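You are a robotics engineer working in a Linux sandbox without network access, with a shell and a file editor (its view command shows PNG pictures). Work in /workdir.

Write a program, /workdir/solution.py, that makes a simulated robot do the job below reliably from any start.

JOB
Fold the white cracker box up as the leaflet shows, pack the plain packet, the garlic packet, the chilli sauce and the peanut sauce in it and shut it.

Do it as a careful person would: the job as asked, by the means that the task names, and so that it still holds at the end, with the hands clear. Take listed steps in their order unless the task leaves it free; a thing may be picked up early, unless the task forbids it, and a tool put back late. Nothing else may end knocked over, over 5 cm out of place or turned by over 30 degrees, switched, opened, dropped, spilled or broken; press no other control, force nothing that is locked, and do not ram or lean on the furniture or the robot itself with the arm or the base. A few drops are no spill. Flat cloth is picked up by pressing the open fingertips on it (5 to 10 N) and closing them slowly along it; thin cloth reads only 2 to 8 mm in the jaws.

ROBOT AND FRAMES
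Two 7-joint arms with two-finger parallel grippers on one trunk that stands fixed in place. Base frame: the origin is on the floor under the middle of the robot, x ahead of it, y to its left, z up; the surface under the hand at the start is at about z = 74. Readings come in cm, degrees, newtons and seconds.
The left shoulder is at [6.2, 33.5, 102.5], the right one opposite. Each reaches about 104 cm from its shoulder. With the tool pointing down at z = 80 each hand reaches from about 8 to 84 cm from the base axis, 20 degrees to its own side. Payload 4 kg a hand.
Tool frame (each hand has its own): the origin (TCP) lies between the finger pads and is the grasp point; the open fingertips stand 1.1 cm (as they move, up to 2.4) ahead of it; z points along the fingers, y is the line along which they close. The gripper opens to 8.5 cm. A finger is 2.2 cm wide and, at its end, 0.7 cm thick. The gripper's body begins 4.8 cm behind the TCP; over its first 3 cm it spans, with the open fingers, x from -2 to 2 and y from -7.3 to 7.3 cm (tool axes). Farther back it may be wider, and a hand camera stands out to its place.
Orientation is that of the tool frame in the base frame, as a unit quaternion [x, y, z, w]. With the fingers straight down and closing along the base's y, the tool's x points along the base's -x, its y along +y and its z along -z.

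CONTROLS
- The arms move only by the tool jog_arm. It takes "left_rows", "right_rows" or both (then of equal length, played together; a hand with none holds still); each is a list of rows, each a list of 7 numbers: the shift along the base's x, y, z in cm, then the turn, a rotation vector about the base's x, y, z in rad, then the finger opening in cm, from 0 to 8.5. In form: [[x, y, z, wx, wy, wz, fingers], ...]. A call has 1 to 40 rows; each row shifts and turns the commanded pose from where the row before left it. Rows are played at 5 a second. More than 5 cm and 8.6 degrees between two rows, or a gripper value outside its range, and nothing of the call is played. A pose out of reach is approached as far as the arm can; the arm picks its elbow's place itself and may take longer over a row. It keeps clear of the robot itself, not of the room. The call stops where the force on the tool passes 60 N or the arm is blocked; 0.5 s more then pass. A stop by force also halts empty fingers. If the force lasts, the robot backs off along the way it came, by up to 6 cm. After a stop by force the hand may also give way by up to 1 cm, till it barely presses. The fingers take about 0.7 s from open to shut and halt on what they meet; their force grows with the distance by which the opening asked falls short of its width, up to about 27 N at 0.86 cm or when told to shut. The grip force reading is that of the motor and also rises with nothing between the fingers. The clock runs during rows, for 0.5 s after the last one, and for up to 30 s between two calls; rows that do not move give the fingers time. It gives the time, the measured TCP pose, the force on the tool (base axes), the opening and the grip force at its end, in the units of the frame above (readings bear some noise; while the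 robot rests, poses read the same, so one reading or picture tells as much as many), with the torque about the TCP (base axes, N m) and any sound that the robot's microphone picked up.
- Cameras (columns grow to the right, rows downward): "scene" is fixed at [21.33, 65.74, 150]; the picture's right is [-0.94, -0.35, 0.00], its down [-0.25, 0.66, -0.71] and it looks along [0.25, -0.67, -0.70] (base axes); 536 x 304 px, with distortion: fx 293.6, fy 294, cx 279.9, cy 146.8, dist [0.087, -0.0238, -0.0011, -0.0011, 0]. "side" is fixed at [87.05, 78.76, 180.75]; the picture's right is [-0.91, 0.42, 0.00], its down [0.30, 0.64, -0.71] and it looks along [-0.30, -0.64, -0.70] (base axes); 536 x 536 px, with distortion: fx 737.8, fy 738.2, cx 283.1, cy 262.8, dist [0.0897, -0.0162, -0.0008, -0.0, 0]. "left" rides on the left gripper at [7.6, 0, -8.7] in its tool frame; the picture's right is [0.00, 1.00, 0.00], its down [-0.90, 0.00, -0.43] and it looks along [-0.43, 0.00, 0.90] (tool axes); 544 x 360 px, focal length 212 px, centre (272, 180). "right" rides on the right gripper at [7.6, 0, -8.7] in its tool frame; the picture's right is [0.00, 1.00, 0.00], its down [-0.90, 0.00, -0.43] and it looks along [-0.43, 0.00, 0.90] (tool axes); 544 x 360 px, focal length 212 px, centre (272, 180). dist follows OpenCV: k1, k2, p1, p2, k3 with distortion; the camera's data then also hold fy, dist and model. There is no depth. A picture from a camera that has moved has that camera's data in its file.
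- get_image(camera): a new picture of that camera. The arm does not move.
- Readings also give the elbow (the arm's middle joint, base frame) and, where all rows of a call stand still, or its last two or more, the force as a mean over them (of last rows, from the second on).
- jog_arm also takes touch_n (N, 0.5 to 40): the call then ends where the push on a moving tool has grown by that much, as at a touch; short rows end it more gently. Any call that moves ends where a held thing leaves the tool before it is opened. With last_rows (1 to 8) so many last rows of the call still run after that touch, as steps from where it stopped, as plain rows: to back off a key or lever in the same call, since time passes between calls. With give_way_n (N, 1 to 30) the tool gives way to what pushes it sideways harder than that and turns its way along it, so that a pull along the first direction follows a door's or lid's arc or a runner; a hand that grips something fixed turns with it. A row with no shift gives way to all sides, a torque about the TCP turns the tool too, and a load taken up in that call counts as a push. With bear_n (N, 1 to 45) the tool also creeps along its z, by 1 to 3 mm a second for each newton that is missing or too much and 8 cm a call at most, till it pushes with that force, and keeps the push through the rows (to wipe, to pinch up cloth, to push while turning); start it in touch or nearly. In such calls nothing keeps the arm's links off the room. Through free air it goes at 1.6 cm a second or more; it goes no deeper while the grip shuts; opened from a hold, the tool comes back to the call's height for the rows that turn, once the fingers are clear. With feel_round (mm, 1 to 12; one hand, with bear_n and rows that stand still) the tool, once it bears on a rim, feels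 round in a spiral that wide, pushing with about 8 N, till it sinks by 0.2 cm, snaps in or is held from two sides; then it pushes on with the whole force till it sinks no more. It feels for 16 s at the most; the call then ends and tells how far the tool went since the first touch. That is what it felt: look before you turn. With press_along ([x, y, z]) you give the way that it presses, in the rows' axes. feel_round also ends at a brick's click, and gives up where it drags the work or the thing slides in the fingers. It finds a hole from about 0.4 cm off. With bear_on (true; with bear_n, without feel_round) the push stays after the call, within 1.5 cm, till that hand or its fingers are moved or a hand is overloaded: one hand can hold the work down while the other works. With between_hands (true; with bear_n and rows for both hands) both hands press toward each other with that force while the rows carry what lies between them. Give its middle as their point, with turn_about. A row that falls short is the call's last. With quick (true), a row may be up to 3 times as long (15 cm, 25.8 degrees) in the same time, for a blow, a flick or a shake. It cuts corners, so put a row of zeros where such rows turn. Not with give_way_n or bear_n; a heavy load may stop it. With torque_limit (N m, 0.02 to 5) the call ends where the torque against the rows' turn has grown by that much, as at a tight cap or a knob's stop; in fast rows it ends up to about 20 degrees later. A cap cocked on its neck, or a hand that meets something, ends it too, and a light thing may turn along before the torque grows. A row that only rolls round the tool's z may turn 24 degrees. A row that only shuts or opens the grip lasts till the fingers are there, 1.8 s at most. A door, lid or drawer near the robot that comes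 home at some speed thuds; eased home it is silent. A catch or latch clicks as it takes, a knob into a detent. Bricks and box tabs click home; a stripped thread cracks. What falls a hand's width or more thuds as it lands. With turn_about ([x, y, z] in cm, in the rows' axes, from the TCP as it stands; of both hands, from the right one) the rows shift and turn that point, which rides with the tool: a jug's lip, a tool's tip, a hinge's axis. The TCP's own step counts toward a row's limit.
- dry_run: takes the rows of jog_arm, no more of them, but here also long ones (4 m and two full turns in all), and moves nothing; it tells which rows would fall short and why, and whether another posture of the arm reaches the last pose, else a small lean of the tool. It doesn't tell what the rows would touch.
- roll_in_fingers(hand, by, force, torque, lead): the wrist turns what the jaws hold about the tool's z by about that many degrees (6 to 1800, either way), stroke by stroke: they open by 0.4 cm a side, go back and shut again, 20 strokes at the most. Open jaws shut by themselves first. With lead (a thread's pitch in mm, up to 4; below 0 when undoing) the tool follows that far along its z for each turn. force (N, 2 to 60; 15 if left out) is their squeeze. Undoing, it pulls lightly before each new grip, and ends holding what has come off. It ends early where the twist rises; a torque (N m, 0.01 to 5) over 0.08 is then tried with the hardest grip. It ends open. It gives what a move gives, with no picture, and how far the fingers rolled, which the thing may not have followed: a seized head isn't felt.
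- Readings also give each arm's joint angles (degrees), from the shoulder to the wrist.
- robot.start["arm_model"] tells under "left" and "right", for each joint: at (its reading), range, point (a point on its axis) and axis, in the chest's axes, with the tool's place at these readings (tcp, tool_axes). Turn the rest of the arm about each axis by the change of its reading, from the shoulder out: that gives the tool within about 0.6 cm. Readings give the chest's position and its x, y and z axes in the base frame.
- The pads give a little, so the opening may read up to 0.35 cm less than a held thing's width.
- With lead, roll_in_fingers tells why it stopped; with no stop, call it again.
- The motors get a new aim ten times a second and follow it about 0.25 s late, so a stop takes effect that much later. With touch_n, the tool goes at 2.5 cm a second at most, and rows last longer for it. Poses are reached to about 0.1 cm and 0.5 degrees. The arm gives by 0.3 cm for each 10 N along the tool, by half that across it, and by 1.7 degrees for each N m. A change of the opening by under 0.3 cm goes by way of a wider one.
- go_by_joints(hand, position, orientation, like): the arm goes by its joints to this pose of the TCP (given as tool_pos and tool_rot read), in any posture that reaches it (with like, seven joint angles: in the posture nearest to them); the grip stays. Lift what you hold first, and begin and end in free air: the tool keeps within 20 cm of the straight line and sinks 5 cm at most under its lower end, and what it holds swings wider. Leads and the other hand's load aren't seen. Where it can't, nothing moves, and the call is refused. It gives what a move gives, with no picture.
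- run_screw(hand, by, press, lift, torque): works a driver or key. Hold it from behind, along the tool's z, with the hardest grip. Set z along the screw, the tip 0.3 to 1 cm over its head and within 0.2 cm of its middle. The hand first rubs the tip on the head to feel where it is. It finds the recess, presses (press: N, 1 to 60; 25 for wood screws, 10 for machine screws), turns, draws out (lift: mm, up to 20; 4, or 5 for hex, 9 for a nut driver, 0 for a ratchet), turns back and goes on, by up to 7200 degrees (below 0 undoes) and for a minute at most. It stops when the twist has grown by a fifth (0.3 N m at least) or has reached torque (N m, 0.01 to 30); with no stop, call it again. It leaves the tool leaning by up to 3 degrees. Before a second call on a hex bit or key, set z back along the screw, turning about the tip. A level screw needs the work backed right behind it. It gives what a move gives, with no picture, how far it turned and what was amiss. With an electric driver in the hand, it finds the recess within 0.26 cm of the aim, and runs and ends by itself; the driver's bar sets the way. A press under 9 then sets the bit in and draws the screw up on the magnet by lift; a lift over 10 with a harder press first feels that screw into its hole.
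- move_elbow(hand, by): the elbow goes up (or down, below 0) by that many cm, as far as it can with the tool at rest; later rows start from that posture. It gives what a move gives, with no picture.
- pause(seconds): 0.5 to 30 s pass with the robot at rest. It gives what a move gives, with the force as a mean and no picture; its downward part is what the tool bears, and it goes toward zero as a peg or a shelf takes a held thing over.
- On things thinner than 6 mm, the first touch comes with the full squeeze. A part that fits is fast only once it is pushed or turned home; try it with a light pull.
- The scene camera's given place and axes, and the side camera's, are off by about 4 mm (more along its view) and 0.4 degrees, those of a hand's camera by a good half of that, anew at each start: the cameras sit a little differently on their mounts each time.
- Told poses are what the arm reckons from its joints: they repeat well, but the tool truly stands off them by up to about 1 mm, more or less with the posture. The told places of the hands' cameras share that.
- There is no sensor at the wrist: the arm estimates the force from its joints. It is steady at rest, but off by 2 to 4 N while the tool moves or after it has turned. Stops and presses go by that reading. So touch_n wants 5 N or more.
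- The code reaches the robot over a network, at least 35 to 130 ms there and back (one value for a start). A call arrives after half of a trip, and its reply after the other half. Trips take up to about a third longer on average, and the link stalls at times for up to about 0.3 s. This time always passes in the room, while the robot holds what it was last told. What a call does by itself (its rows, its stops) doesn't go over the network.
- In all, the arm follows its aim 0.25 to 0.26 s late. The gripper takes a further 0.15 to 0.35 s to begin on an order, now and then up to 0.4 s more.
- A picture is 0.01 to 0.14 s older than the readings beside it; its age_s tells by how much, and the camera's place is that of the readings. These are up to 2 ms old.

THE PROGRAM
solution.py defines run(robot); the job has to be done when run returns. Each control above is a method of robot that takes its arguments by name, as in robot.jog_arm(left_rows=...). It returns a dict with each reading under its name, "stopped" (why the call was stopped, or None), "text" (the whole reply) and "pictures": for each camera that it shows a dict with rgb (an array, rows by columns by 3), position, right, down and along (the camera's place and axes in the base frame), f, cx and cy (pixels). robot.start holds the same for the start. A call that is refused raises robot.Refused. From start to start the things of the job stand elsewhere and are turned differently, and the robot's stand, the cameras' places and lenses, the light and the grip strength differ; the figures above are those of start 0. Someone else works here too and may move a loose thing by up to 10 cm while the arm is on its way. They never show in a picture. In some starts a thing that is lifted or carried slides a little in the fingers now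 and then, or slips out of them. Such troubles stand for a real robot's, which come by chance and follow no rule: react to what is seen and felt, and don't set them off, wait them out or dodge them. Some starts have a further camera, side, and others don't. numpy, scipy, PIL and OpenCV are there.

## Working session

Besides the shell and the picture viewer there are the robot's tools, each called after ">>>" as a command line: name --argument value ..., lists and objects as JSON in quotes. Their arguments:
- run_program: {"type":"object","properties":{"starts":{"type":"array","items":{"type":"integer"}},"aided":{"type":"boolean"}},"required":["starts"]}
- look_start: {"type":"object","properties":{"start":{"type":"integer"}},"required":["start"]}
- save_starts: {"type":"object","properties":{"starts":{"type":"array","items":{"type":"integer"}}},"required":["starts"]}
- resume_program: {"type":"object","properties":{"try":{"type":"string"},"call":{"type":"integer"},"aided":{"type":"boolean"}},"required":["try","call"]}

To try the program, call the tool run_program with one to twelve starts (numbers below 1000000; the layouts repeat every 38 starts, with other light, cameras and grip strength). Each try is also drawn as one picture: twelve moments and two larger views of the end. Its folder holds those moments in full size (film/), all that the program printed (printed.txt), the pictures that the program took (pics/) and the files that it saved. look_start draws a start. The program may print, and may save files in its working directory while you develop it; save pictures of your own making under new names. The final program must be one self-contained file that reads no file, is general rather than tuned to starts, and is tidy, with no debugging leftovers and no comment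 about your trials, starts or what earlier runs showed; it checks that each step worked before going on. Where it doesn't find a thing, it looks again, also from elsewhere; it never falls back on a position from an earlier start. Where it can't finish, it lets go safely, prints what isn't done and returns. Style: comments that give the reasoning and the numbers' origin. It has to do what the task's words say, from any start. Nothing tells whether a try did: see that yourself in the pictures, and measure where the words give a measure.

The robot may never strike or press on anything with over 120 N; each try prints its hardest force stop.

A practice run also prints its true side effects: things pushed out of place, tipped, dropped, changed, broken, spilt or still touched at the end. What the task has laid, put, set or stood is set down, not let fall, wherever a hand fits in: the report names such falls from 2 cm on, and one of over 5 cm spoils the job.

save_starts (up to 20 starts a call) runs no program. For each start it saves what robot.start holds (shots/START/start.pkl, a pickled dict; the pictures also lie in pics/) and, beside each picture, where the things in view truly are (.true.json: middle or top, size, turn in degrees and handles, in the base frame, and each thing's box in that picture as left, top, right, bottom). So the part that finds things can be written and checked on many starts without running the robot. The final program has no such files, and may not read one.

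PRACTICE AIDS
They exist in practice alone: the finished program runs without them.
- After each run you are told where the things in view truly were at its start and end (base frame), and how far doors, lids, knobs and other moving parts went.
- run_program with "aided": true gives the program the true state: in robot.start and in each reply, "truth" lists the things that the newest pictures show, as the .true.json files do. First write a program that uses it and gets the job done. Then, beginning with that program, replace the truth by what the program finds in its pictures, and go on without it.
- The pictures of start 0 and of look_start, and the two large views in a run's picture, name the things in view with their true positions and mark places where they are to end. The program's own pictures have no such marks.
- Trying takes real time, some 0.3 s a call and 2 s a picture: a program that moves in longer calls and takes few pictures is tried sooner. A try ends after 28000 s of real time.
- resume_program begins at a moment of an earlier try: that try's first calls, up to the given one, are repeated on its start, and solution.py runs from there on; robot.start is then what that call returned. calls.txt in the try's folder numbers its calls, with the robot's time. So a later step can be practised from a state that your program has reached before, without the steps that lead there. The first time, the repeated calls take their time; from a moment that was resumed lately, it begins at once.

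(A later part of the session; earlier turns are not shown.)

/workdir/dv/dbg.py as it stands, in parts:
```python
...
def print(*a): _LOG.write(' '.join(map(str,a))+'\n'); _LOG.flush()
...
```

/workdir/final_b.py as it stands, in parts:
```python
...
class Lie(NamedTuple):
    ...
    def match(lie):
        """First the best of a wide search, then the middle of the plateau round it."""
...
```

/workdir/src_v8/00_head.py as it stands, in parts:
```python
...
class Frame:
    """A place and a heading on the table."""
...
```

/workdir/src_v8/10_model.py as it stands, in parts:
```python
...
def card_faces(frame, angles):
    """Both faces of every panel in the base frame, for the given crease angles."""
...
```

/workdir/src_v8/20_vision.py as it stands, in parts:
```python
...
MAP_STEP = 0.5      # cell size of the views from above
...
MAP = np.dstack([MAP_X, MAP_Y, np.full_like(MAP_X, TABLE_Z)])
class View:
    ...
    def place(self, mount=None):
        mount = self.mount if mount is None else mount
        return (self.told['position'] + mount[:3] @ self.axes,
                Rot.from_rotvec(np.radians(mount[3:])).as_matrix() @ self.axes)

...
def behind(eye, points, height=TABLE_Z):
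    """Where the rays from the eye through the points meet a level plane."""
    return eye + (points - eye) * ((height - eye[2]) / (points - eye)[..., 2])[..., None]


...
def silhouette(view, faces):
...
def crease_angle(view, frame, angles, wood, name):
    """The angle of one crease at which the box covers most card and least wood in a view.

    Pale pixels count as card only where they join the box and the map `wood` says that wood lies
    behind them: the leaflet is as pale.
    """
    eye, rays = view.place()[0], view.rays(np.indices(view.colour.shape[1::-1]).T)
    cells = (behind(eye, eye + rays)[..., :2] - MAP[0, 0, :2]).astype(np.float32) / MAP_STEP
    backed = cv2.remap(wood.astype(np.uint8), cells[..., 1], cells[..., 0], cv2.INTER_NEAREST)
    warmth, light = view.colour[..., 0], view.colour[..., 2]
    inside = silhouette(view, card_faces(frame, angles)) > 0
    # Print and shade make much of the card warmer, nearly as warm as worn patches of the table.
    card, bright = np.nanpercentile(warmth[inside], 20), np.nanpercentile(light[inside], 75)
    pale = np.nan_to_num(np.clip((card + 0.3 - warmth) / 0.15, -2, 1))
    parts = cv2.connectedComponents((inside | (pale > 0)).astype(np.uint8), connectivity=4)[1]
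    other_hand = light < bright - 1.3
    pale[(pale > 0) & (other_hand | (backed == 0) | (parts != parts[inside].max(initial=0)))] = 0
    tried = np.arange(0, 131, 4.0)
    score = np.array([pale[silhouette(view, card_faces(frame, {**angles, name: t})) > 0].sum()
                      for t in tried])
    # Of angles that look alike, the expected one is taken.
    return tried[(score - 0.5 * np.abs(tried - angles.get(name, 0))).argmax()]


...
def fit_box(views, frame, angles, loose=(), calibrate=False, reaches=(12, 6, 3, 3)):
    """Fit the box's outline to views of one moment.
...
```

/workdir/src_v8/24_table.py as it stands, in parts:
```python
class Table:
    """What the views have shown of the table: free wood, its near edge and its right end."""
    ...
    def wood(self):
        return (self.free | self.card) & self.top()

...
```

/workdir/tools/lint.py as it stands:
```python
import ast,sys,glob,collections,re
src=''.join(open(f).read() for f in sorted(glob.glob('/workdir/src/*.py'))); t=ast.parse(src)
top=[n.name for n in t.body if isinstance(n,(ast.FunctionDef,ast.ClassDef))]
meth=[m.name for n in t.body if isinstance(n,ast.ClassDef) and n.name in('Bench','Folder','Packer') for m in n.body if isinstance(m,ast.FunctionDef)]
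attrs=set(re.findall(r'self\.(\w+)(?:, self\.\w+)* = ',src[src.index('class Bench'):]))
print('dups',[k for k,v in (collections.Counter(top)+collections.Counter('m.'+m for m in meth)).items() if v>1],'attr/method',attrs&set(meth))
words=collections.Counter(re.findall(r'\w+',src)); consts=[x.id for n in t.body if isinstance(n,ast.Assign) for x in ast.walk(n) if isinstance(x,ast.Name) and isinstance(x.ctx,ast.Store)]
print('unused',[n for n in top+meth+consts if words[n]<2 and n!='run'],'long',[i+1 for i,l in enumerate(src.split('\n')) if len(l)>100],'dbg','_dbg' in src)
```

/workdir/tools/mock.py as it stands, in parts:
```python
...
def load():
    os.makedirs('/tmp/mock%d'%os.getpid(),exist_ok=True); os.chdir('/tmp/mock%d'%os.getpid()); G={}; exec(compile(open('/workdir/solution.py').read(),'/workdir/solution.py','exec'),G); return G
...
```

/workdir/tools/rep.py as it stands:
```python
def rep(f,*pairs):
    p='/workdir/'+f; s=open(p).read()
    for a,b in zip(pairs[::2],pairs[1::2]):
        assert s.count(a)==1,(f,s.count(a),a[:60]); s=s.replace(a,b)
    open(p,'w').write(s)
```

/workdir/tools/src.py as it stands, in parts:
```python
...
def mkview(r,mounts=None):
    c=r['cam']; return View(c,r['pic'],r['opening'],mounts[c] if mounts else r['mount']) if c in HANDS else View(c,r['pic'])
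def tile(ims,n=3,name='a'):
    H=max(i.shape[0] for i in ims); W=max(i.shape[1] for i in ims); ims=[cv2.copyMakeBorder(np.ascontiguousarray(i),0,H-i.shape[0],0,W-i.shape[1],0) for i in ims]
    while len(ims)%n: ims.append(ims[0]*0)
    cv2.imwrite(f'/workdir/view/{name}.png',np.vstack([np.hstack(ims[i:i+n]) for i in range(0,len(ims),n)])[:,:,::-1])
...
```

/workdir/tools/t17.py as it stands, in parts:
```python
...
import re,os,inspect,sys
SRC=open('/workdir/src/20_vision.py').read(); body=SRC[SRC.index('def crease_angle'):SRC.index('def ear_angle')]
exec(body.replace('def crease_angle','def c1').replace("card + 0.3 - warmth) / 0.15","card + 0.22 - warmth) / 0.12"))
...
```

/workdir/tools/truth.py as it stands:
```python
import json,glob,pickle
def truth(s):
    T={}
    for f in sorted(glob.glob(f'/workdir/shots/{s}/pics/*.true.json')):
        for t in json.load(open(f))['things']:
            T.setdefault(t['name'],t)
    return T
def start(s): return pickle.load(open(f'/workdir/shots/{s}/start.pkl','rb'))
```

>>> run_program --starts '[3573,3611]' --aided true

```text
start 3573: the program ran to its end; ended at 1243 s after 530 calls; force stops 1, the hardest at 60 N; side effects: none; picture: runs/114_start3573/film.png
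truly, at the start (base frame, cm): white cracker box middle [53.1, 47.2, 74.1], turned 47.0 degrees; plain packet middle [59.7, 15.2, 75.7], turned 112.0 degrees; white cracker box inside top [53.0, 47.3, 74.3], turned 47.0 degrees; garlic packet middle [66.6, 23.0, 75.7], turned 159.0 degrees; chilli sauce middle [75.0, 29.6, 75.7], turned 59.0 degrees; peanut sauce middle [86.5, 25.0, 75.7], turned 102.0 degrees; white cracker box back wall middle [45.4, 54.5, 74.1], turned to -0.0 degrees (shut 90.0, open 0.0); white cracker box lid middle [38.1, 61.4, 74.1], turned to 0.0 degrees (shut 90.0, open 0.0); white cracker box right back ear middle [53.7, 63.2, 74.1], turned to 0.0 degrees (shut 90.0, open 0.0); white cracker box right lid wing middle [45.5, 69.6, 74.1], turned to 0.0 degrees (shut 90.0, open 0.0); white cracker box right side middle [61.4, 56.0, 74.1], turned to 0.0 degrees (shut 90.0, open 0.0); white cracker box left back ear middle [37.2, 45.7, 74.1], turned to 0.0 degrees (shut 90.0, open 0.0); white cracker box left lid wing middle [30.3, 53.6, 74.1], turned to 0.0 degrees (shut 90.0, open 0.0); white cracker box lid flap middle [31.1, 68.0, 74.1], turned to 0.0 degrees (shut 90.0, open 0.0); white cracker box left side middle [44.8, 38.4, 74.1], turned to 0.0 degrees (shut 90.0, open 0.0); white cracker box front wall middle [60.8, 39.9, 74.1], turned to -0.0 degrees (shut 90.0, open 0.0)
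truly, at the end (base frame, cm): white cracker box middle [45.0, 33.5, 74.1], turned -13.0 degrees; plain packet middle [43.3, 38.2, 76.0], turned 167.0 degrees; white cracker box inside top [45.0, 33.7, 74.3], turned -13.0 degrees; garlic packet middle [41.8, 31.5, 76.0], turned 168.0 degrees; chilli sauce middle [50.8, 35.9, 76.0], turned 61.0 degrees; peanut sauce middle [49.6, 29.6, 76.0], turned 104.0 degrees; white cracker box left front ear middle [36.7, 27.4, 76.5], turned to 89.6 degrees (shut 90.0, open 0.0); white cracker box wall top middle [43.2, 25.9, 78.9], turned to 93.9 degrees (shut 90.0, open 0.0); white cracker box left side middle [35.6, 35.7, 76.6], turned to 90.1 degrees (shut 90.0, open 0.0); white cracker box left lid wing middle [36.4, 36.0, 76.8], turned to 98.3 degrees (shut 90.0, open 0.0); white cracker box front wall middle [43.1, 25.5, 76.6], turned to 89.4 degrees (shut 90.0, open 0.0); white cracker box inner wall middle [43.3, 26.2, 76.5], turned to 85.3 degrees (shut 90.0, open 0.0); white cracker box lid flap middle [43.4, 26.7, 76.3], turned to 84.9 degrees (shut 90.0, open 0.0); white cracker box lid middle [45.1, 34.2, 78.6], turned to 94.8 degrees (shut 90.0, open 0.0); white cracker box back wall middle [46.8, 41.6, 76.6], turned to 87.6 degrees (shut 90.0, open 0.0); white cracker box left back ear middle [40.0, 42.7, 76.5], turned to 89.4 degrees (shut 90.0, open 0.0)
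truly, parts that move: white cracker box back wall turns from 90 (shut) to 0 (open) degrees: -0 at the start, -0.3 to 90.5 on the way, 87.6 at the end; white cracker box lid turns from 90 (shut) to 0 (open) degrees: 0 at the start, -1.4 to 94.9 on the way, 94.8 at the end; white cracker box right back ear turns from 90 (shut) to 0 (open) degrees: 0 at the start, -78.9 to 152.8 on the way, 89.4 at the end; white cracker box right lid wing turns from 90 (shut) to 0 (open) degrees: 0 at the start, 0 to 172 on the way, 100.6 at the end; white cracker box right side turns from 90 (shut) to 0 (open) degrees: 0 at the start, 0 to 161.2 on the way, 90.2 at the end; white cracker box left back ear turns from 90 (shut) to 0 (open) degrees: 0 at the start, -78.8 to 151.2 on the way, 89.4 at the end; white cracker box left lid wing turns from 90 (shut) to 0 (open) degrees: 0 at the start, 0 to 172 on the way, 98.3 at the end; white cracker box lid flap turns from 90 (shut) to 0 (open) degrees: 0 at the start, -10.8 to 138.8 on the way, 84.9 at the end

start 3611: the program ran to its end; ended at 938 s after 399 calls; force stops 0; side effects: none; picture: runs/114_start3611/film.png
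truly, at the start (base frame, cm): white cracker box middle [53.1, 47.2, 74.1], turned 47.0 degrees; plain packet middle [59.7, 15.2, 75.7], turned 112.0 degrees; white cracker box inside top [53.0, 47.3, 74.3], turned 47.0 degrees; garlic packet middle [66.6, 23.0, 75.7], turned 159.0 degrees; chilli sauce middle [75.0, 29.6, 75.7], turned 59.0 degrees; peanut sauce middle [86.5, 25.0, 75.7], turned 102.0 degrees; white cracker box back wall middle [45.4, 54.5, 74.1], turned to -0.0 degrees (shut 90.0, open 0.0); white cracker box lid middle [38.1, 61.4, 74.1], turned to 0.0 degrees (shut 90.0, open 0.0); white cracker box right back ear middle [53.7, 63.2, 74.1], turned to 0.0 degrees (shut 90.0, open 0.0); white cracker box left back ear middle [37.2, 45.7, 74.1], turned to 0.0 degrees (shut 90.0, open 0.0); white cracker box right lid wing middle [45.5, 69.6, 74.1], turned to 0.0 degrees (shut 90.0, open 0.0); white cracker box left lid wing middle [30.3, 53.6, 74.1], turned to 0.0 degrees (shut 90.0, open 0.0); white cracker box lid flap middle [31.1, 68.0, 74.1], turned to 0.0 degrees (shut 90.0, open 0.0); white cracker box right side middle [61.4, 56.0, 74.1], turned to 0.0 degrees (shut 90.0, open 0.0); white cracker box left side middle [44.8, 38.4, 74.1], turned to 0.0 degrees (shut 90.0, open 0.0); white cracker box front wall middle [60.8, 39.9, 74.1], turned to -0.0 degrees (shut 90.0, open 0.0)
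truly, at the end (base frame, cm): white cracker box middle [45.5, 33.7, 74.1], turned -13.0 degrees; plain packet middle [44.2, 38.4, 76.0], turned 167.0 degrees; white cracker box inside top [45.6, 33.8, 74.3], turned -13.0 degrees; garlic packet middle [42.7, 31.7, 76.0], turned 167.0 degrees; chilli sauce middle [51.7, 36.6, 76.0], turned 60.0 degrees; peanut sauce middle [50.5, 29.9, 76.0], turned 104.0 degrees; white cracker box left front ear middle [37.2, 27.6, 76.5], turned to 89.6 degrees (shut 90.0, open 0.0); white cracker box wall top middle [43.7, 26.0, 78.9], turned to 92.7 degrees (shut 90.0, open 0.0); white cracker box left lid wing middle [37.0, 36.1, 77.2], turned to 99.5 degrees (shut 90.0, open 0.0); white cracker box left side middle [36.1, 35.9, 76.6], turned to 90.1 degrees (shut 90.0, open 0.0); white cracker box lid flap middle [43.9, 26.8, 77.1], turned to 87.5 degrees (shut 90.0, open 0.0); white cracker box front wall middle [43.6, 25.7, 76.6], turned to 89.4 degrees (shut 90.0, open 0.0); white cracker box inner wall middle [43.8, 26.4, 76.6], turned to 86.4 degrees (shut 90.0, open 0.0); white cracker box lid middle [45.7, 34.4, 79.0], turned to 92.0 degrees (shut 90.0, open 0.0); white cracker box back wall middle [47.4, 41.7, 76.6], turned to 87.4 degrees (shut 90.0, open 0.0); white cracker box left back ear middle [40.6, 42.9, 76.5], turned to 89.4 degrees (shut 90.0, open 0.0)
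truly, parts that move: white cracker box back wall turns from 90 (shut) to 0 (open) degrees: -0 at the start, -0.5 to 90.5 on the way, 87.4 at the end; white cracker box lid turns from 90 (shut) to 0 (open) degrees: 0 at the start, -4.5 to 92.3 on the way, 92 at the end; white cracker box right back ear turns from 90 (shut) to 0 (open) degrees: 0 at the start, -78.9 to 153.1 on the way, 89.4 at the end; white cracker box left back ear turns from 90 (shut) to 0 (open) degrees: 0 at the start, -78.9 to 148.9 on the way, 89.4 at the end; white cracker box right lid wing turns from 90 (shut) to 0 (open) degrees: 0 at the start, 0 to 172 on the way, 100.7 at the end; white cracker box left lid wing turns from 90 (shut) to 0 (open) degrees: 0 at the start, 0 to 172 on the way, 99.5 at the end; white cracker box lid flap turns from 90 (shut) to 0 (open) degrees: 0 at the start, -10 to 146.4 on the way, 87.5 at the end; white cracker box right side turns from 90 (shut) to 0 (open) degrees: 0 at the start, 0 to 161.2 on the way, 90.1 at the end
```

```bash
cd /workdir && cp final_b.py solution.py; for s in 3573 3611; do echo "--- $s"; awk '/== 0 /,/== 3 /' runs/114_start$s/log.txt | cut -c1-170; echo ...; awk '/== 21 /,0' runs/114_start$s/log.txt | cut -c1-150; grep -c . runs/114_start$s/log.txt; grep "Could not" runs/114_start$s/log.txt | cut -c1-120; done
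```

```text
--- 3573
17 == 0 survey t=63 e(-0.0,-0.0,-0.1) 
21 look r e(-0.0,-0.0,-0.3) 116/129  
27 pin r(-5.4,-2.0,0.6) F(-3,2,25) 
28 look l e(-0.0,0.0,0.0) 147/159  
   press l 21 hold r(-6.8,-2.0,0.6) F(-4,3,26) str 67.2
   press l 21 hold r(-6.8,-2.0,0.6) F(-4,3,26) str 67.2
33 lift_edge e(0.3,0.0,-1.0) RS=27
   press l 25 hold r(-6.8,-2.0,0.6) F(-2,5,25) str 67.1
37 fold_over e(0.3,-0.1,-1.0) RS=93 RFE=-42 RBE=-42
40 look l e(-0.0,-0.1,0.1) 153/170 RS~93 
40 == 1 fold_side t=118 e(-0.0,-0.1,0.1) 
40 best_place 54,48,48 -> 45,36,-39 
46 look l e(-0.1,-0.0,-0.1) 105/128  
52 look l e(-0.0,0.0,0.1) 115/140  RS=89
52 == 2 place_for_walls t=148 e(-0.0,0.0,0.1) 
57 look r e(0.1,-0.1,0.1) 130/155  
62 pin r(-0.3,-1.7,0.8) F(12,-5,29) 
63 look l e(0.1,-0.1,0.0) 137/193  
   press l 21 hold r(-0.0,-1.9,0.8) F(13,-4,30) str 60.2
  TEXT 67 stopped in row 7 (right hand): the force on the tool passed its limit at 60 N (the readings are from after the 2,-1,-1 -1,-10,3
   press l 21 hold r(0.1,-2.0,0.9) F(6,-8,3) str 60.2
67 FAIL 3 e(-0.4,0.5,0.9) 
Could not fold the second side up: a move of the left hand ended early: stopped in row 7 (right hand): the force on the tool passed its limit at 60 N (the readings are fr
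77 look r e(0.2,-0.2,-0.0) 132/157  
82 pin r(-0.4,-1.6,0.8) F(11,-7,31) 
83 look l e(0.0,-0.1,-0.3) 145/192  
84 look l e(0.0,-0.1,-0.3) 145/192 LS~-1 
   press l 22 hold r(0.2,-2.1,0.8) F(13,-7,29) str 60.4
   press l 22 hold r(0.4,-2.2,0.8) F(14,-9,29) str 60.4
89 lift_edge e(-0.7,0.8,1.6) LS=18
   press l 25 hold r(0.4,-2.2,0.8) F(14,-7,30) str 60.4
93 fold_over e(-0.7,0.7,1.6) LS=92 LFE=-42 LBE=-42
97 look l e(-0.1,-0.1,-0.3) 133/200 LS~84 
97 == 3 fold_side t=247 e(-0.1,-0.1,-0.3) 
...
389 == 21 check_goods t=919 e(0.0,-0.2,-0.1) 
393 look r e(0.3,-0.2,0.2) 65/88  
399 pin r(0.0,-7.7,5.1) F(-1,0,27) 
416 look r e(-0.0,-0.2,0.1) 62/79 LID~16 BW=88 LID=93 FL=86
416 FAIL 22 e(-0.0,-0.2,0.1) 
Could not shut the lid: the lid has sprung open.
422 look r e(0.2,-0.2,0.3) 53/98  
428 pin r(-0.0,-7.7,5.0) F(-2,2,25) 
445 look r e(-0.0,-0.1,0.1) 57/80 LID~16 
445 FAIL 22 e(-0.0,-0.1,0.1) 
Could not shut the lid: the lid has sprung open.
450 look r e(0.3,-0.2,0.4) 58/97  
456 pin r(-0.0,-7.9,5.0) F(-2,1,26) 
473 look r e(-0.0,-0.1,0.1) 60/79 LID~16 
473 FAIL 22 e(-0.0,-0.1,0.1) 
Could not shut the lid: the lid has sprung open.
478 look r e(0.4,-0.2,0.5) 57/98  
483 pin r(0.0,-7.8,5.1) F(2,4,26) 
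500 look r e(0.0,-0.2,-0.0) 57/79 LID~16 
500 FAIL 22 e(0.0,-0.2,-0.0) 
Could not shut the lid: the lid has sprung open.
506 look r e(0.3,-0.3,0.4) 59/97  
512 pin r(-0.0,-7.8,5.0) F(0,3,25) 
529 look r e(-0.1,-0.1,-0.2) 57/79 LID~16 
529 FAIL 22 e(-0.1,-0.1,-0.2) 
Could not shut the lid: the lid has sprung open.
Not done: shut the lid.
wait 94.8
175
Could not fold the second side up: a move of the left hand ended early: stopped in row 7 (right hand): the force on the 
Could not shut the lid: the lid has sprung open.
Could not shut the lid: the lid has sprung open.
Could not shut the lid: the lid has sprung open.
Could not shut the lid: the lid has sprung open.
Could not shut the lid: the lid has sprung open.
--- 3611
17 == 0 survey t=63 e(0.3,0.1,-0.1) 
21 look r e(0.2,0.1,-0.1) 106/125  
27 pin r(-5.5,-1.8,0.5) F(-7,0,24) 
28 look l e(0.3,0.0,0.1) 137/159  
   press l 21 hold r(-6.9,-1.8,0.5) F(-10,-1,25) str 67.3
   press l 21 hold r(-7.0,-1.9,0.5) F(-10,-0,26) str 67.3
33 lift_edge e(0.6,0.2,-1.5) RS=30
   press l 25 hold r(-6.9,-1.9,0.5) F(-9,-0,25) str 67.2
37 fold_over e(0.6,0.1,-1.5) RS=92 RFE=-42 RBE=-42
40 look l e(0.3,0.1,0.0) 141/169 RS~92 
40 == 1 fold_side t=117 e(0.3,0.1,0.0) 
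40 best_place 54,48,48 -> 46,37,-39 
46 look l e(0.3,0.2,0.1) 103/126  
52 look l e(0.3,0.0,-0.2) 116/137  RS=90
52 == 2 place_for_walls t=148 e(0.3,0.0,-0.2) 
57 look r e(0.1,-0.2,-0.1) 125/149  
62 pin r(-0.3,-1.7,0.8) F(7,1,26) 
63 look l e(0.3,0.1,-0.1) 150/193  
   press l 21 hold r(-0.1,-2.2,0.8) F(7,1,25) str 61.8
   press l 21 hold r(0.1,-2.3,0.8) F(8,0,25) str 61.7
68 lift_edge e(0.1,0.3,0.6) LS=18
   press l 25 hold r(0.2,-2.3,0.8) F(8,1,26) str 61.7
72 fold_over e(0.0,0.4,1.2) LS=93 LFE=-43 LBE=-43
76 look l e(0.2,0.1,-0.2) 132/202 LS~85 
76 == 3 fold_side t=216 e(0.2,0.1,-0.2) 
...
371 == 21 check_goods t=859 e(0.3,-0.1,0.5) 
375 look r e(0.4,0.0,0.1) 73/88  
380 pin r(0.0,-7.7,5.0) F(0,-3,22) 
398 look r e(0.2,-0.1,0.1) 78/82 LID~92 LBE=89 BW=87 LID=92
398 == 22 shut t=916 e(0.2,-0.1,0.1) 
The box is folded, packed and shut.
wait 92.0
149
```

```bash
cd /workdir && export OMP_NUM_THREADS=1 OPENBLAS_NUM_THREADS=1 && cat tools/src.py; grep -c "passed its limit" runs/*_start{39,1331,2585,3079,3117}/log.txt 2>/dev/null; grep -h "LID~" runs/*/log.txt | sed 's/.*LID~\([0-9-]*\).*/\1/' | sort -n | uniq -c | tr '\n' ';'; echo; grep "LID~" runs/*/log.txt | awk -F'LID~' '{split($2,a," "); if (a[1]<85) print $0}' | cut -c1-150; sed -n 1,140p src/26_goods.py
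```

```text
import glob,sys
sys.path.insert(0,'/workdir/tools')
exec(''.join(open(f).read() for f in sorted(glob.glob('/workdir/src/*.py'))))
from truth import truth,start
np.set_printoptions(precision=2,suppress=True,linewidth=200)
def truepose(T):
    b=T['white cracker box']; p={k.replace('white cracker box ',''):np.array(v['pivot'][:2]) for k,v in T.items() if 'pivot' in v}
    yaw=b['yaw']
    if 'inner wall' in p and 'lid' in p: d=p['lid']-p['inner wall']; yaw=np.degrees(np.arctan2(d[1],d[0]))-90
    return vec(*b['centre'][:2],yaw)
import pickle
def dumps(d,pat='*'): return [dict(pickle.load(open(f,'rb')),f=f) for f in sorted(glob.glob(f'/workdir/runs/{d}/v{pat}.pkl'))]
def mkview(r,mounts=None):
    c=r['cam']; return View(c,r['pic'],r['opening'],mounts[c] if mounts else r['mount']) if c in HANDS else View(c,r['pic'])
def tile(ims,n=3,name='a'):
    H=max(i.shape[0] for i in ims); W=max(i.shape[1] for i in ims); ims=[cv2.copyMakeBorder(np.ascontiguousarray(i),0,H-i.shape[0],0,W-i.shape[1],0) for i in ims]
    while len(ims)%n: ims.append(ims[0]*0)
    cv2.imwrite(f'/workdir/view/{name}.png',np.vstack([np.hstack(ims[i:i+n]) for i in range(0,len(ims),n)])[:,:,::-1])
def overlay(v,frame,angles,reach=3):
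    im=v.told['rgb'].copy(); im[np.isnan(v.colour[...,0])]//=2
    i,f,px,n,found,seen=card_edges(v,card_faces(frame,angles),reach)
    for p,a,b in zip(px,found,seen):
        if b: cv2.circle(im,tuple(map(int,p)),1,(0,255,0) if a else (255,0,0),-1)
    return im
runs/073_start39/log.txt:0
runs/093_start1331/log.txt:0
runs/101_start2585/log.txt:0
runs/102_start2585/log.txt:0
runs/105_start2585/log.txt:0
runs/104_start3079/log.txt:0
runs/108_start3117/log.txt:0
      2 0;      5 16;      4 42;      1 45;      1 72;      5 80;      2 84;      1 87;      6 88;      1 91;     91 92;
runs/065_start17/log.txt:393 look r e(0.1,0.2,-0.1) 49/75 LID~84 BW=87 LID=92 FL=87
runs/065_start17/log.txt:417 look r e(0.1,0.2,-0.2) 48/75 LID~84 
runs/065_start22/log.txt:358 look r e(0.0,0.2,-0.0) 40/100 LID~72 BW=87 LID=92 FL=88
runs/073_start99/log.txt:355 look r e(-0.0,-0.1,0.1) 110/189 LID~42 LBE=91 BW=87 LID=91 FL=89
runs/073_start99/log.txt:378 look r e(-0.1,-0.1,0.1) 107/189 LID~42 
runs/073_start99/log.txt:401 look r e(-0.1,-0.1,-0.0) 58/98 LID~42 
runs/073_start99/log.txt:425 look r e(-0.1,-0.1,-0.1) 94/134 LID~45 
runs/073_start99/log.txt:447 look r e(-0.1,-0.1,0.2) 110/190 LID~42 LID=94
runs/077_start537/log.txt:356 look r e(-0.1,-0.1,-0.0) 81/133 LID~80 BW=87 LID=92 FL=87
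runs/077_start537/log.txt:380 look r e(-0.2,0.0,-0.1) 78/132 LID~80 LID=95
runs/077_start537/log.txt:403 look r e(-0.1,-0.0,-0.2) 81/132 LID~80 
runs/077_start537/log.txt:427 look r e(-0.1,-0.0,-0.2) 72/130 LID~80 
runs/077_start537/log.txt:450 look r e(-0.2,-0.0,-0.0) 79/131 LID~80 
runs/088_start921/log.txt:401 look r e(0.1,-0.2,0.3) 69/93 LID~0 LID=42
runs/089_start921/log.txt:400 look r e(0.1,-0.2,0.0) 71/93 LID~0 WT=95 IW=84 LID=42
runs/114_start3573/log.txt:416 look r e(-0.0,-0.2,0.1) 62/79 LID~16 BW=88 LID=93 FL=86
runs/114_start3573/log.txt:445 look r e(-0.0,-0.1,0.1) 57/80 LID~16 
runs/114_start3573/log.txt:473 look r e(-0.0,-0.1,0.1) 60/79 LID~16 
runs/114_start3573/log.txt:500 look r e(0.0,-0.2,-0.0) 57/79 LID~16 
runs/114_start3573/log.txt:529 look r e(-0.1,-0.1,-0.2) 57/79 LID~16 


# ---------------------------------------------------------------------------------------
# The goods. Colours are (warmth, redness) less those of the wood, as read off pictures.
# ---------------------------------------------------------------------------------------

PLAIN, GARLIC, CHILLI, PEANUT = 'plain packet', 'garlic packet', 'chilli sauce', 'peanut sauce'
PACKETS, CUPS = (PLAIN, GARLIC), (CHILLI, PEANUT)
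GOODS_HEIGHT = 3.4
PACKET_HALF = vec(5.0, 2.5)
CUP_RADIUS = 2.4


def breadth(name):
    return 2 * (PACKET_HALF[1] if name in PACKETS else CUP_RADIUS)


def packet_corners(pose, base=0.0):
    corners = [(x, y, base + z) for x in (-1, 1) for y in (-1, 1) for z in (0, GOODS_HEIGHT)]
    return Frame(*pose).world(np.array(corners) * (*PACKET_HALF, 1))


def outline(name, pose):
    """Corners of a polygon round one of the goods on the table."""
    if name in PACKETS:
        return packet_corners(pose)[[0, 2, 6, 4]]
    return Frame(*pose).world([(*vec(*cs(a)) * CUP_RADIUS, 0) for a in range(0, 360, 30)])


def patches(view, wood, name):
    """Outlines, in pixels, of what may be the yellow or the green packet.

    Shadows beside a packet take on its colour, and glare bleaches it, so no one threshold does.
    """
    warmth, redness, light = np.moveaxis(np.nan_to_num(view.colour - wood), -1, 0)
    hue = (light > -1.8) & (warmth > 0.15 if name == PLAIN else warmth < -0.1)
    plain, strong = hue & (redness < -0.13), hue & (redness < -0.24)
    glare = (light > 0.45) | (warmth < -0.35) & (light > -0.3)
    for mask in (plain, strong, plain | glare):
        mask = cv2.morphologyEx(mask.astype(np.uint8), cv2.MORPH_OPEN, np.ones((2, 2)),
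                                anchor=(0, 0))
        mask = cv2.morphologyEx(mask, cv2.MORPH_CLOSE, np.ones((7, 7)))
        for contour in cv2.findContours(mask, cv2.RETR_EXTERNAL, cv2.CHAIN_APPROX_NONE)[0]:
            inside = cv2.fillPoly(np.zeros_like(mask), [contour], 1) > 0
            if inside.sum() > 70 and plain[inside].mean() > 0.4:
                yield contour[:, 0] + 0.75


def find_packet(view, wood, name, base=0.0):
    """(pose, doubt) of a packet; doubt is the misfit of its outline in cm."""
    eye = view.place()[0]
    ways = np.array([cs(angle) for angle in range(0, 360, 10)]).T
    best = None, np.inf
    for pixels in patches(view, wood, name):
        rays = view.rays(pixels)
        if rays[:, 2].max() > -0.2:
            continue
        flat = behind(eye, eye + rays, TABLE_Z + base + 0.7 * GOODS_HEIGHT)[:, :2]
        middle, (first, second), yaw = cv2.minAreaRect(flat.astype(np.float32))
        extent = (pixels @ ways).max(0)
        scale = np.linalg.norm(eye - (*middle, TABLE_Z)) / view.focal[0]

        def misses(pose):
            corners = np.nan_to_num(view.project(packet_corners(pose, base)))
            return ((corners @ ways).max(0) - extent) * scale
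        fit = least_squares(misses, (*middle, yaw + 90 * (second > first)), x_scale=(1, 1, 10),
                            loss='soft_l1', f_scale=0.2)
        doubt = np.sqrt(np.mean(fit.fun ** 2))
        if doubt < min(best[1], 1.5):
            best = vec(*fit.x[:2], wrap(fit.x[2], 180)), doubt
    return best


def find_cups(view, wood, around, span, base=0.0):
    """{name: pose} of the cups within `span` of a point, found by their white rims."""
    step = 0.2
    offsets = np.arange(-span, span + 0.01, step)
    grid = np.dstack(np.meshgrid(around[0] + offsets, around[1] + offsets,
                                 TABLE_Z + base + GOODS_HEIGHT, indexing='ij'))
    colour = view.at(grid) - wood
    white = (colour[..., 2] - colour[..., 0]).astype(np.float32)
    rows, columns = np.indices(white.shape, np.float32)

    def ring(values, radius):
        return np.array([cv2.remap(values, columns + np.float32(s * radius / step),
                                   rows + np.float32(c * radius / step), cv2.INTER_LINEAR,
                                   borderValue=np.nan) for c, s in map(cs, range(0, 360, 18))])
    rim = np.max([ring(white, CUP_RADIUS - inset) for inset in (0.05, 0.2, 0.35)], axis=0)
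    lid = cv2.blur(np.nan_to_num(colour, nan=-9).astype(np.float32), (13, 13))
    # A rim is about 0.7 whiter than the wood round it. In front of the box or the wall it stands
    # out only from its own lid, by 0.5 to 1.3; as print may too, that counts only where expected.
    expected = bool(base) | (np.linalg.norm(grid[..., :2] - around[:2], axis=2) < 1.5)
    found = {}
    for beside, least, where in ((0.5, 0.25, not base), (-0.9, 0.35, expected)):
        rise = np.nan_to_num(rim - ring(white, CUP_RADIUS + beside))
        # It must stand out nearly all round, and its lid must be red or brown, not a dark gap.
        score = np.percentile(rise, 20, axis=0) * where
        score[(lid < (-0.3, -0.07, -0.65)).any(2)] = 0
        while score.max() > least:
            i, j = np.unravel_index(score.argmax(), score.shape)
            apart = np.hypot(rows - i, columns - j) * step
            weight = np.clip(rise.mean(0) - 0.7 * rise[:, i, j].mean(), 0, None) * (apart < 0.8)
            middle = (grid[..., :2] * weight[..., None]).sum((0, 1)) / weight.sum()
            name = CHILLI if lid[i, j, 1] > 0.1 else PEANUT     # about 0.28 and 0.0
            found.setdefault(name, vec(*middle, 0))
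            score[apart < 2 * CUP_RADIUS - 0.4] = 0
    return found


def find_goods(view, wood, around, span, base=0.0):
    """{name: pose} of the goods that a view shows whole."""
    found = find_cups(view, wood, around, span, base)
    for name in PACKETS:
        pose, doubt = find_packet(view, wood, name, base)
        if doubt < 0.6:
            # In glare, the spiral that is printed on a packet looks like a cup's rim.
            found = {other: place for other, place in found.items() if other in PACKETS
                     or (np.abs(Frame(*pose).local(place)[:2]) > PACKET_HALF).any()}
            found[name] = pose
    return found


class Lie(NamedTuple):
    """How a thing that has slipped out of the fingers may come to rest."""
    height: float           # of its middle; 0.15 over the table's, as it may lie in the box
    tilt: float = 0.0
    axis: tuple = (1, 0, 0)     # of the tilt, in the thing's own frame

    def flat(self):
        return self.height < 2


# Upright; on its side, which for a tapered cup is 83; with one end on a wall; on other goods.
LIES = {PACKETS: (Lie(1.85), Lie(2.65, 90), Lie(4.0, 30, (0, 1, 0)), Lie(5.4)),
        CUPS: (Lie(1.85), Lie(2.35, 83), Lie(5.4))}


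def edge_pairs(name):
    """Pairs of points (on, beside) along a packet's edges or a cup's rim, from the thing's middle.
```

```bash
cd /workdir && export OMP_NUM_THREADS=1 OPENBLAS_NUM_THREADS=1 && cat > tools/t37.py <<'E'
from src import *
import re,os
def cases():
    for log in sorted(glob.glob('/workdir/runs/*/log.txt')):
        d=os.path.dirname(log)
        if int(os.path.basename(d)[:3])<78: continue
        for l in open(log):
            m=re.match(r'(\d+) look r .*LID~(\d+)',l)
            if not m: continue
            f=f'{d}/v{int(m[1]):03d}_right.pkl'; ss=sorted(glob.glob(d+'/s_*.pkl'))
            if not os.path.exists(f): continue
            if not ss: ss=sorted(glob.glob('/workdir/runs/*_'+d.split('_')[-1]+'/s_0.pkl'))[-1:]
            if not ss: continue
            r=pickle.load(open(f,'rb')); S=pickle.load(open(ss[0],'rb'))
            t=Table(); vars(t).update(S['table']); t.frame=Frame(*t.frame)
            yield os.path.basename(d),int(m[1]),int(m[2]),r,t
if __name__=='__main__':
  ims=[]
  for d,n,old,r,t in cases():
    if old>=85 or (d[:3]=='114' and n!=416): continue
    view=mkview(r); frame=Frame(*r['frame']); angles=dict(r['angles']); frame,angles,m,s=fit_box([view],frame,angles); wood=t.wood(); name='lid'
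    eye, rays = view.place()[0], view.rays(np.indices(view.colour.shape[1::-1]).T)
    cells = (behind(eye, eye + rays)[..., :2] - MAP[0, 0, :2]).astype(np.float32) / MAP_STEP
    backed = cv2.remap(wood.astype(np.uint8), cells[..., 1], cells[..., 0], cv2.INTER_NEAREST)
    warmth, light = view.colour[..., 0], view.colour[..., 2]
    inside = silhouette(view, card_faces(frame, angles)) > 0
    card, bright = np.nanpercentile(warmth[inside], 20), np.nanpercentile(light[inside], 75)
    pale = np.nan_to_num(np.clip((card + 0.3 - warmth) / 0.15, -2, 1))
    parts = cv2.connectedComponents((inside | (pale > 0)).astype(np.uint8), connectivity=4)[1]
    other_hand = light < bright - 1.3
    pale[(pale > 0) & (other_hand | (backed == 0) | (parts != parts[inside].max(initial=0)))] = 0
    tried = np.arange(0, 131, 4.0)
    score = np.array([pale[silhouette(view, card_faces(frame, {**angles, name: t})) > 0].sum() for t in tried])
    print(d,n,old,r['T']['lid']['now'],r['T']['back wall']['now'],m,s,(score-score[23]).astype(int))
    im=view.told['rgb'].copy()
    for a,c in ((92,(0,255,0)),(old,(255,0,0))):
        cv2.drawContours(im,cv2.findContours(silhouette(view, card_faces(frame, {**angles, name: a})),0,1)[0],-1,c,1)
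    ims+= [im,np.dstack([((pale+2)*85).astype(np.uint8)]*3)]
  tile(ims,2)
E
cd tools && python3 t37.py
```

```text
088_start921 401 0 42.1 47.3 69 123 [ 4968  4588  4187  3798  3367  2844  1333     1 -1305 -3059 -4582 -5174 -5428 -5310 -4823 -4245 -3581 -3064 -2531 -1861 -1227  -615  -115     0     0     0     0     0     0     0     0     0     0]
089_start921 400 0 41.9 47.2 72 122 [ 3825  3428  3013  2591  2120  1681   764  -355 -1639 -3229 -4552 -5204 -5462 -5398 -4880 -4354 -3676 -3167 -2591 -1879 -1292  -671  -114     0     0     0     0     0     0     0     0     0     0]
114_start3573 416 16 93.4 87.5 75 79 [   52    75   102   130   161   144   107    15   -78  -267  -581  -941 -1530 -1916 -1951 -1834 -1572 -1207  -810  -544  -454  -303   -95     0     0     0     0     0     0     0     0     0     0]
```

View /workdir/view/a.png

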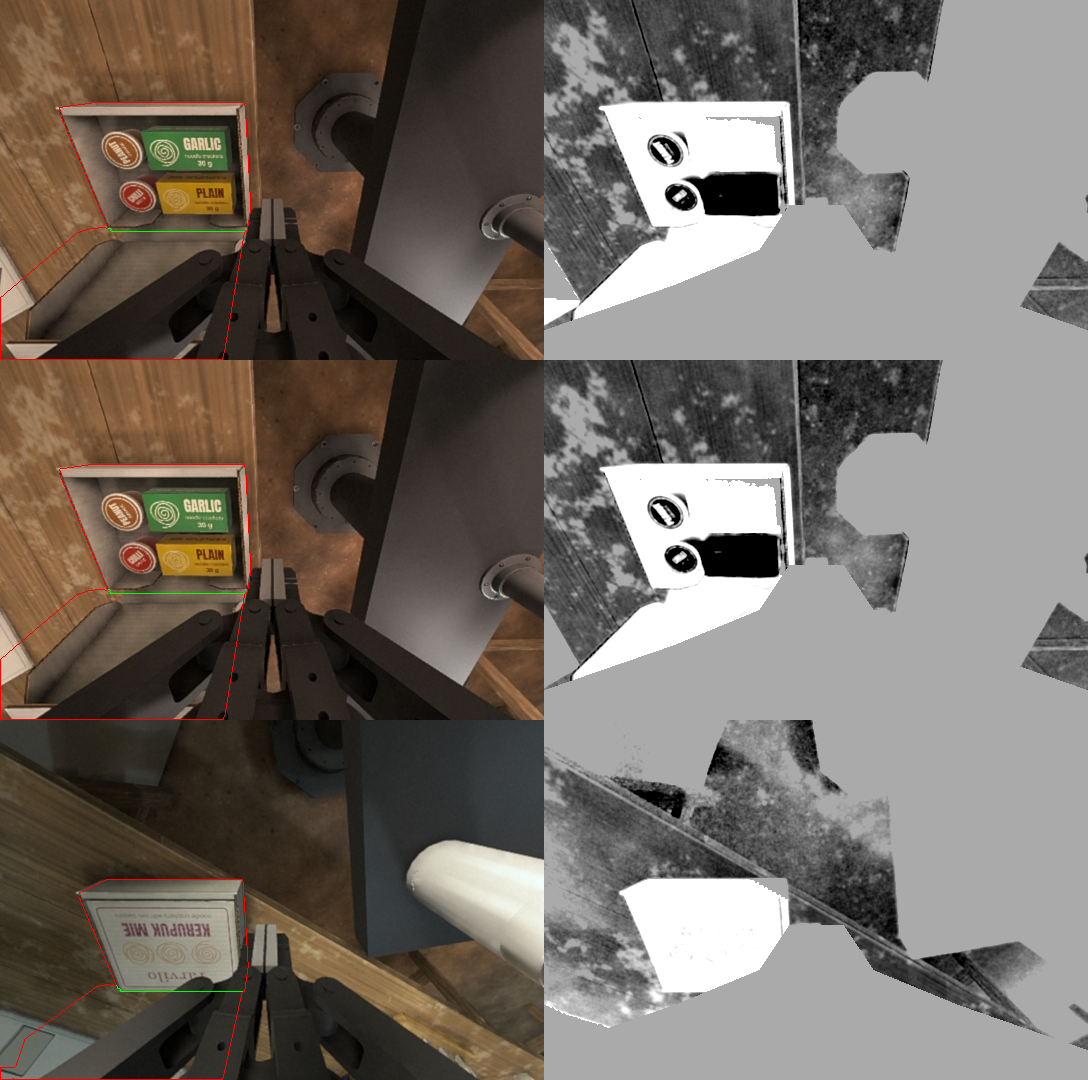

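```bash
cd /workdir && export OMP_NUM_THREADS=1 OPENBLAS_NUM_THREADS=1 && python3 - <<'E'
import sys; sys.path.insert(0,'tools')
from rep import rep
rep('src/20_vision.py',
"""    # Of angles that look alike, the expected one is taken.
    return tried[(score - 0.5 * np.abs(tried - angles.get(name, 0))).argmax()]
""",
"""    # Of angles that look alike, the expected one is taken. The large lid may cover some hundred
    # pixels of pale wood; where it is truly open, it gains 40 or more a degree.
    bias = 10 if name == 'lid' else 0.5
    return tried[(score - bias * np.abs(tried - angles.get(name, 0))).argmax()]
""")
E
cat > tools/t38.py <<'E'
from t37 import *
from collections import Counter
c=Counter()
for d,n,old,r,t in cases():
    view=mkview(r); angles=dict(r['angles']); frame,angles,m,s=fit_box([view],Frame(*r['frame']),angles)
    new=crease_angle(view,frame,angles,t.wood(),'lid')
    c[('shut' if r['T']['lid']['now']>88 else 'open',old,int(new))]+=1
print(c)
E
cd tools && timeout 200 python3 t38.py; cd .. && python3 tools/lint.py && ./build && cp solution.py final_c.py && diff final_b.py final_c.py; md5sum solution.py
```

```text
Counter({('shut', 92, 92): 43, ('shut', 16, 92): 5, ('open', 0, 0): 2, ('shut', 88, 92): 1, ('shut', 91, 92): 1})
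dups [] attr/method set()
unused [] long [] dbg False
308,309c308,311
<     # Of angles that look alike, the expected one is taken.
<     return tried[(score - 0.5 * np.abs(tried - angles.get(name, 0))).argmax()]
---
>     # Of angles that look alike, the expected one is taken. The large lid may cover some hundred
>     # pixels of pale wood; where it is truly open, it gains 40 or more a degree.
>     bias = 10 if name == 'lid' else 0.5
>     return tried[(score - bias * np.abs(tried - angles.get(name, 0))).argmax()]
6f9b6a673cee40827c770f25fafce99a  solution.py
```

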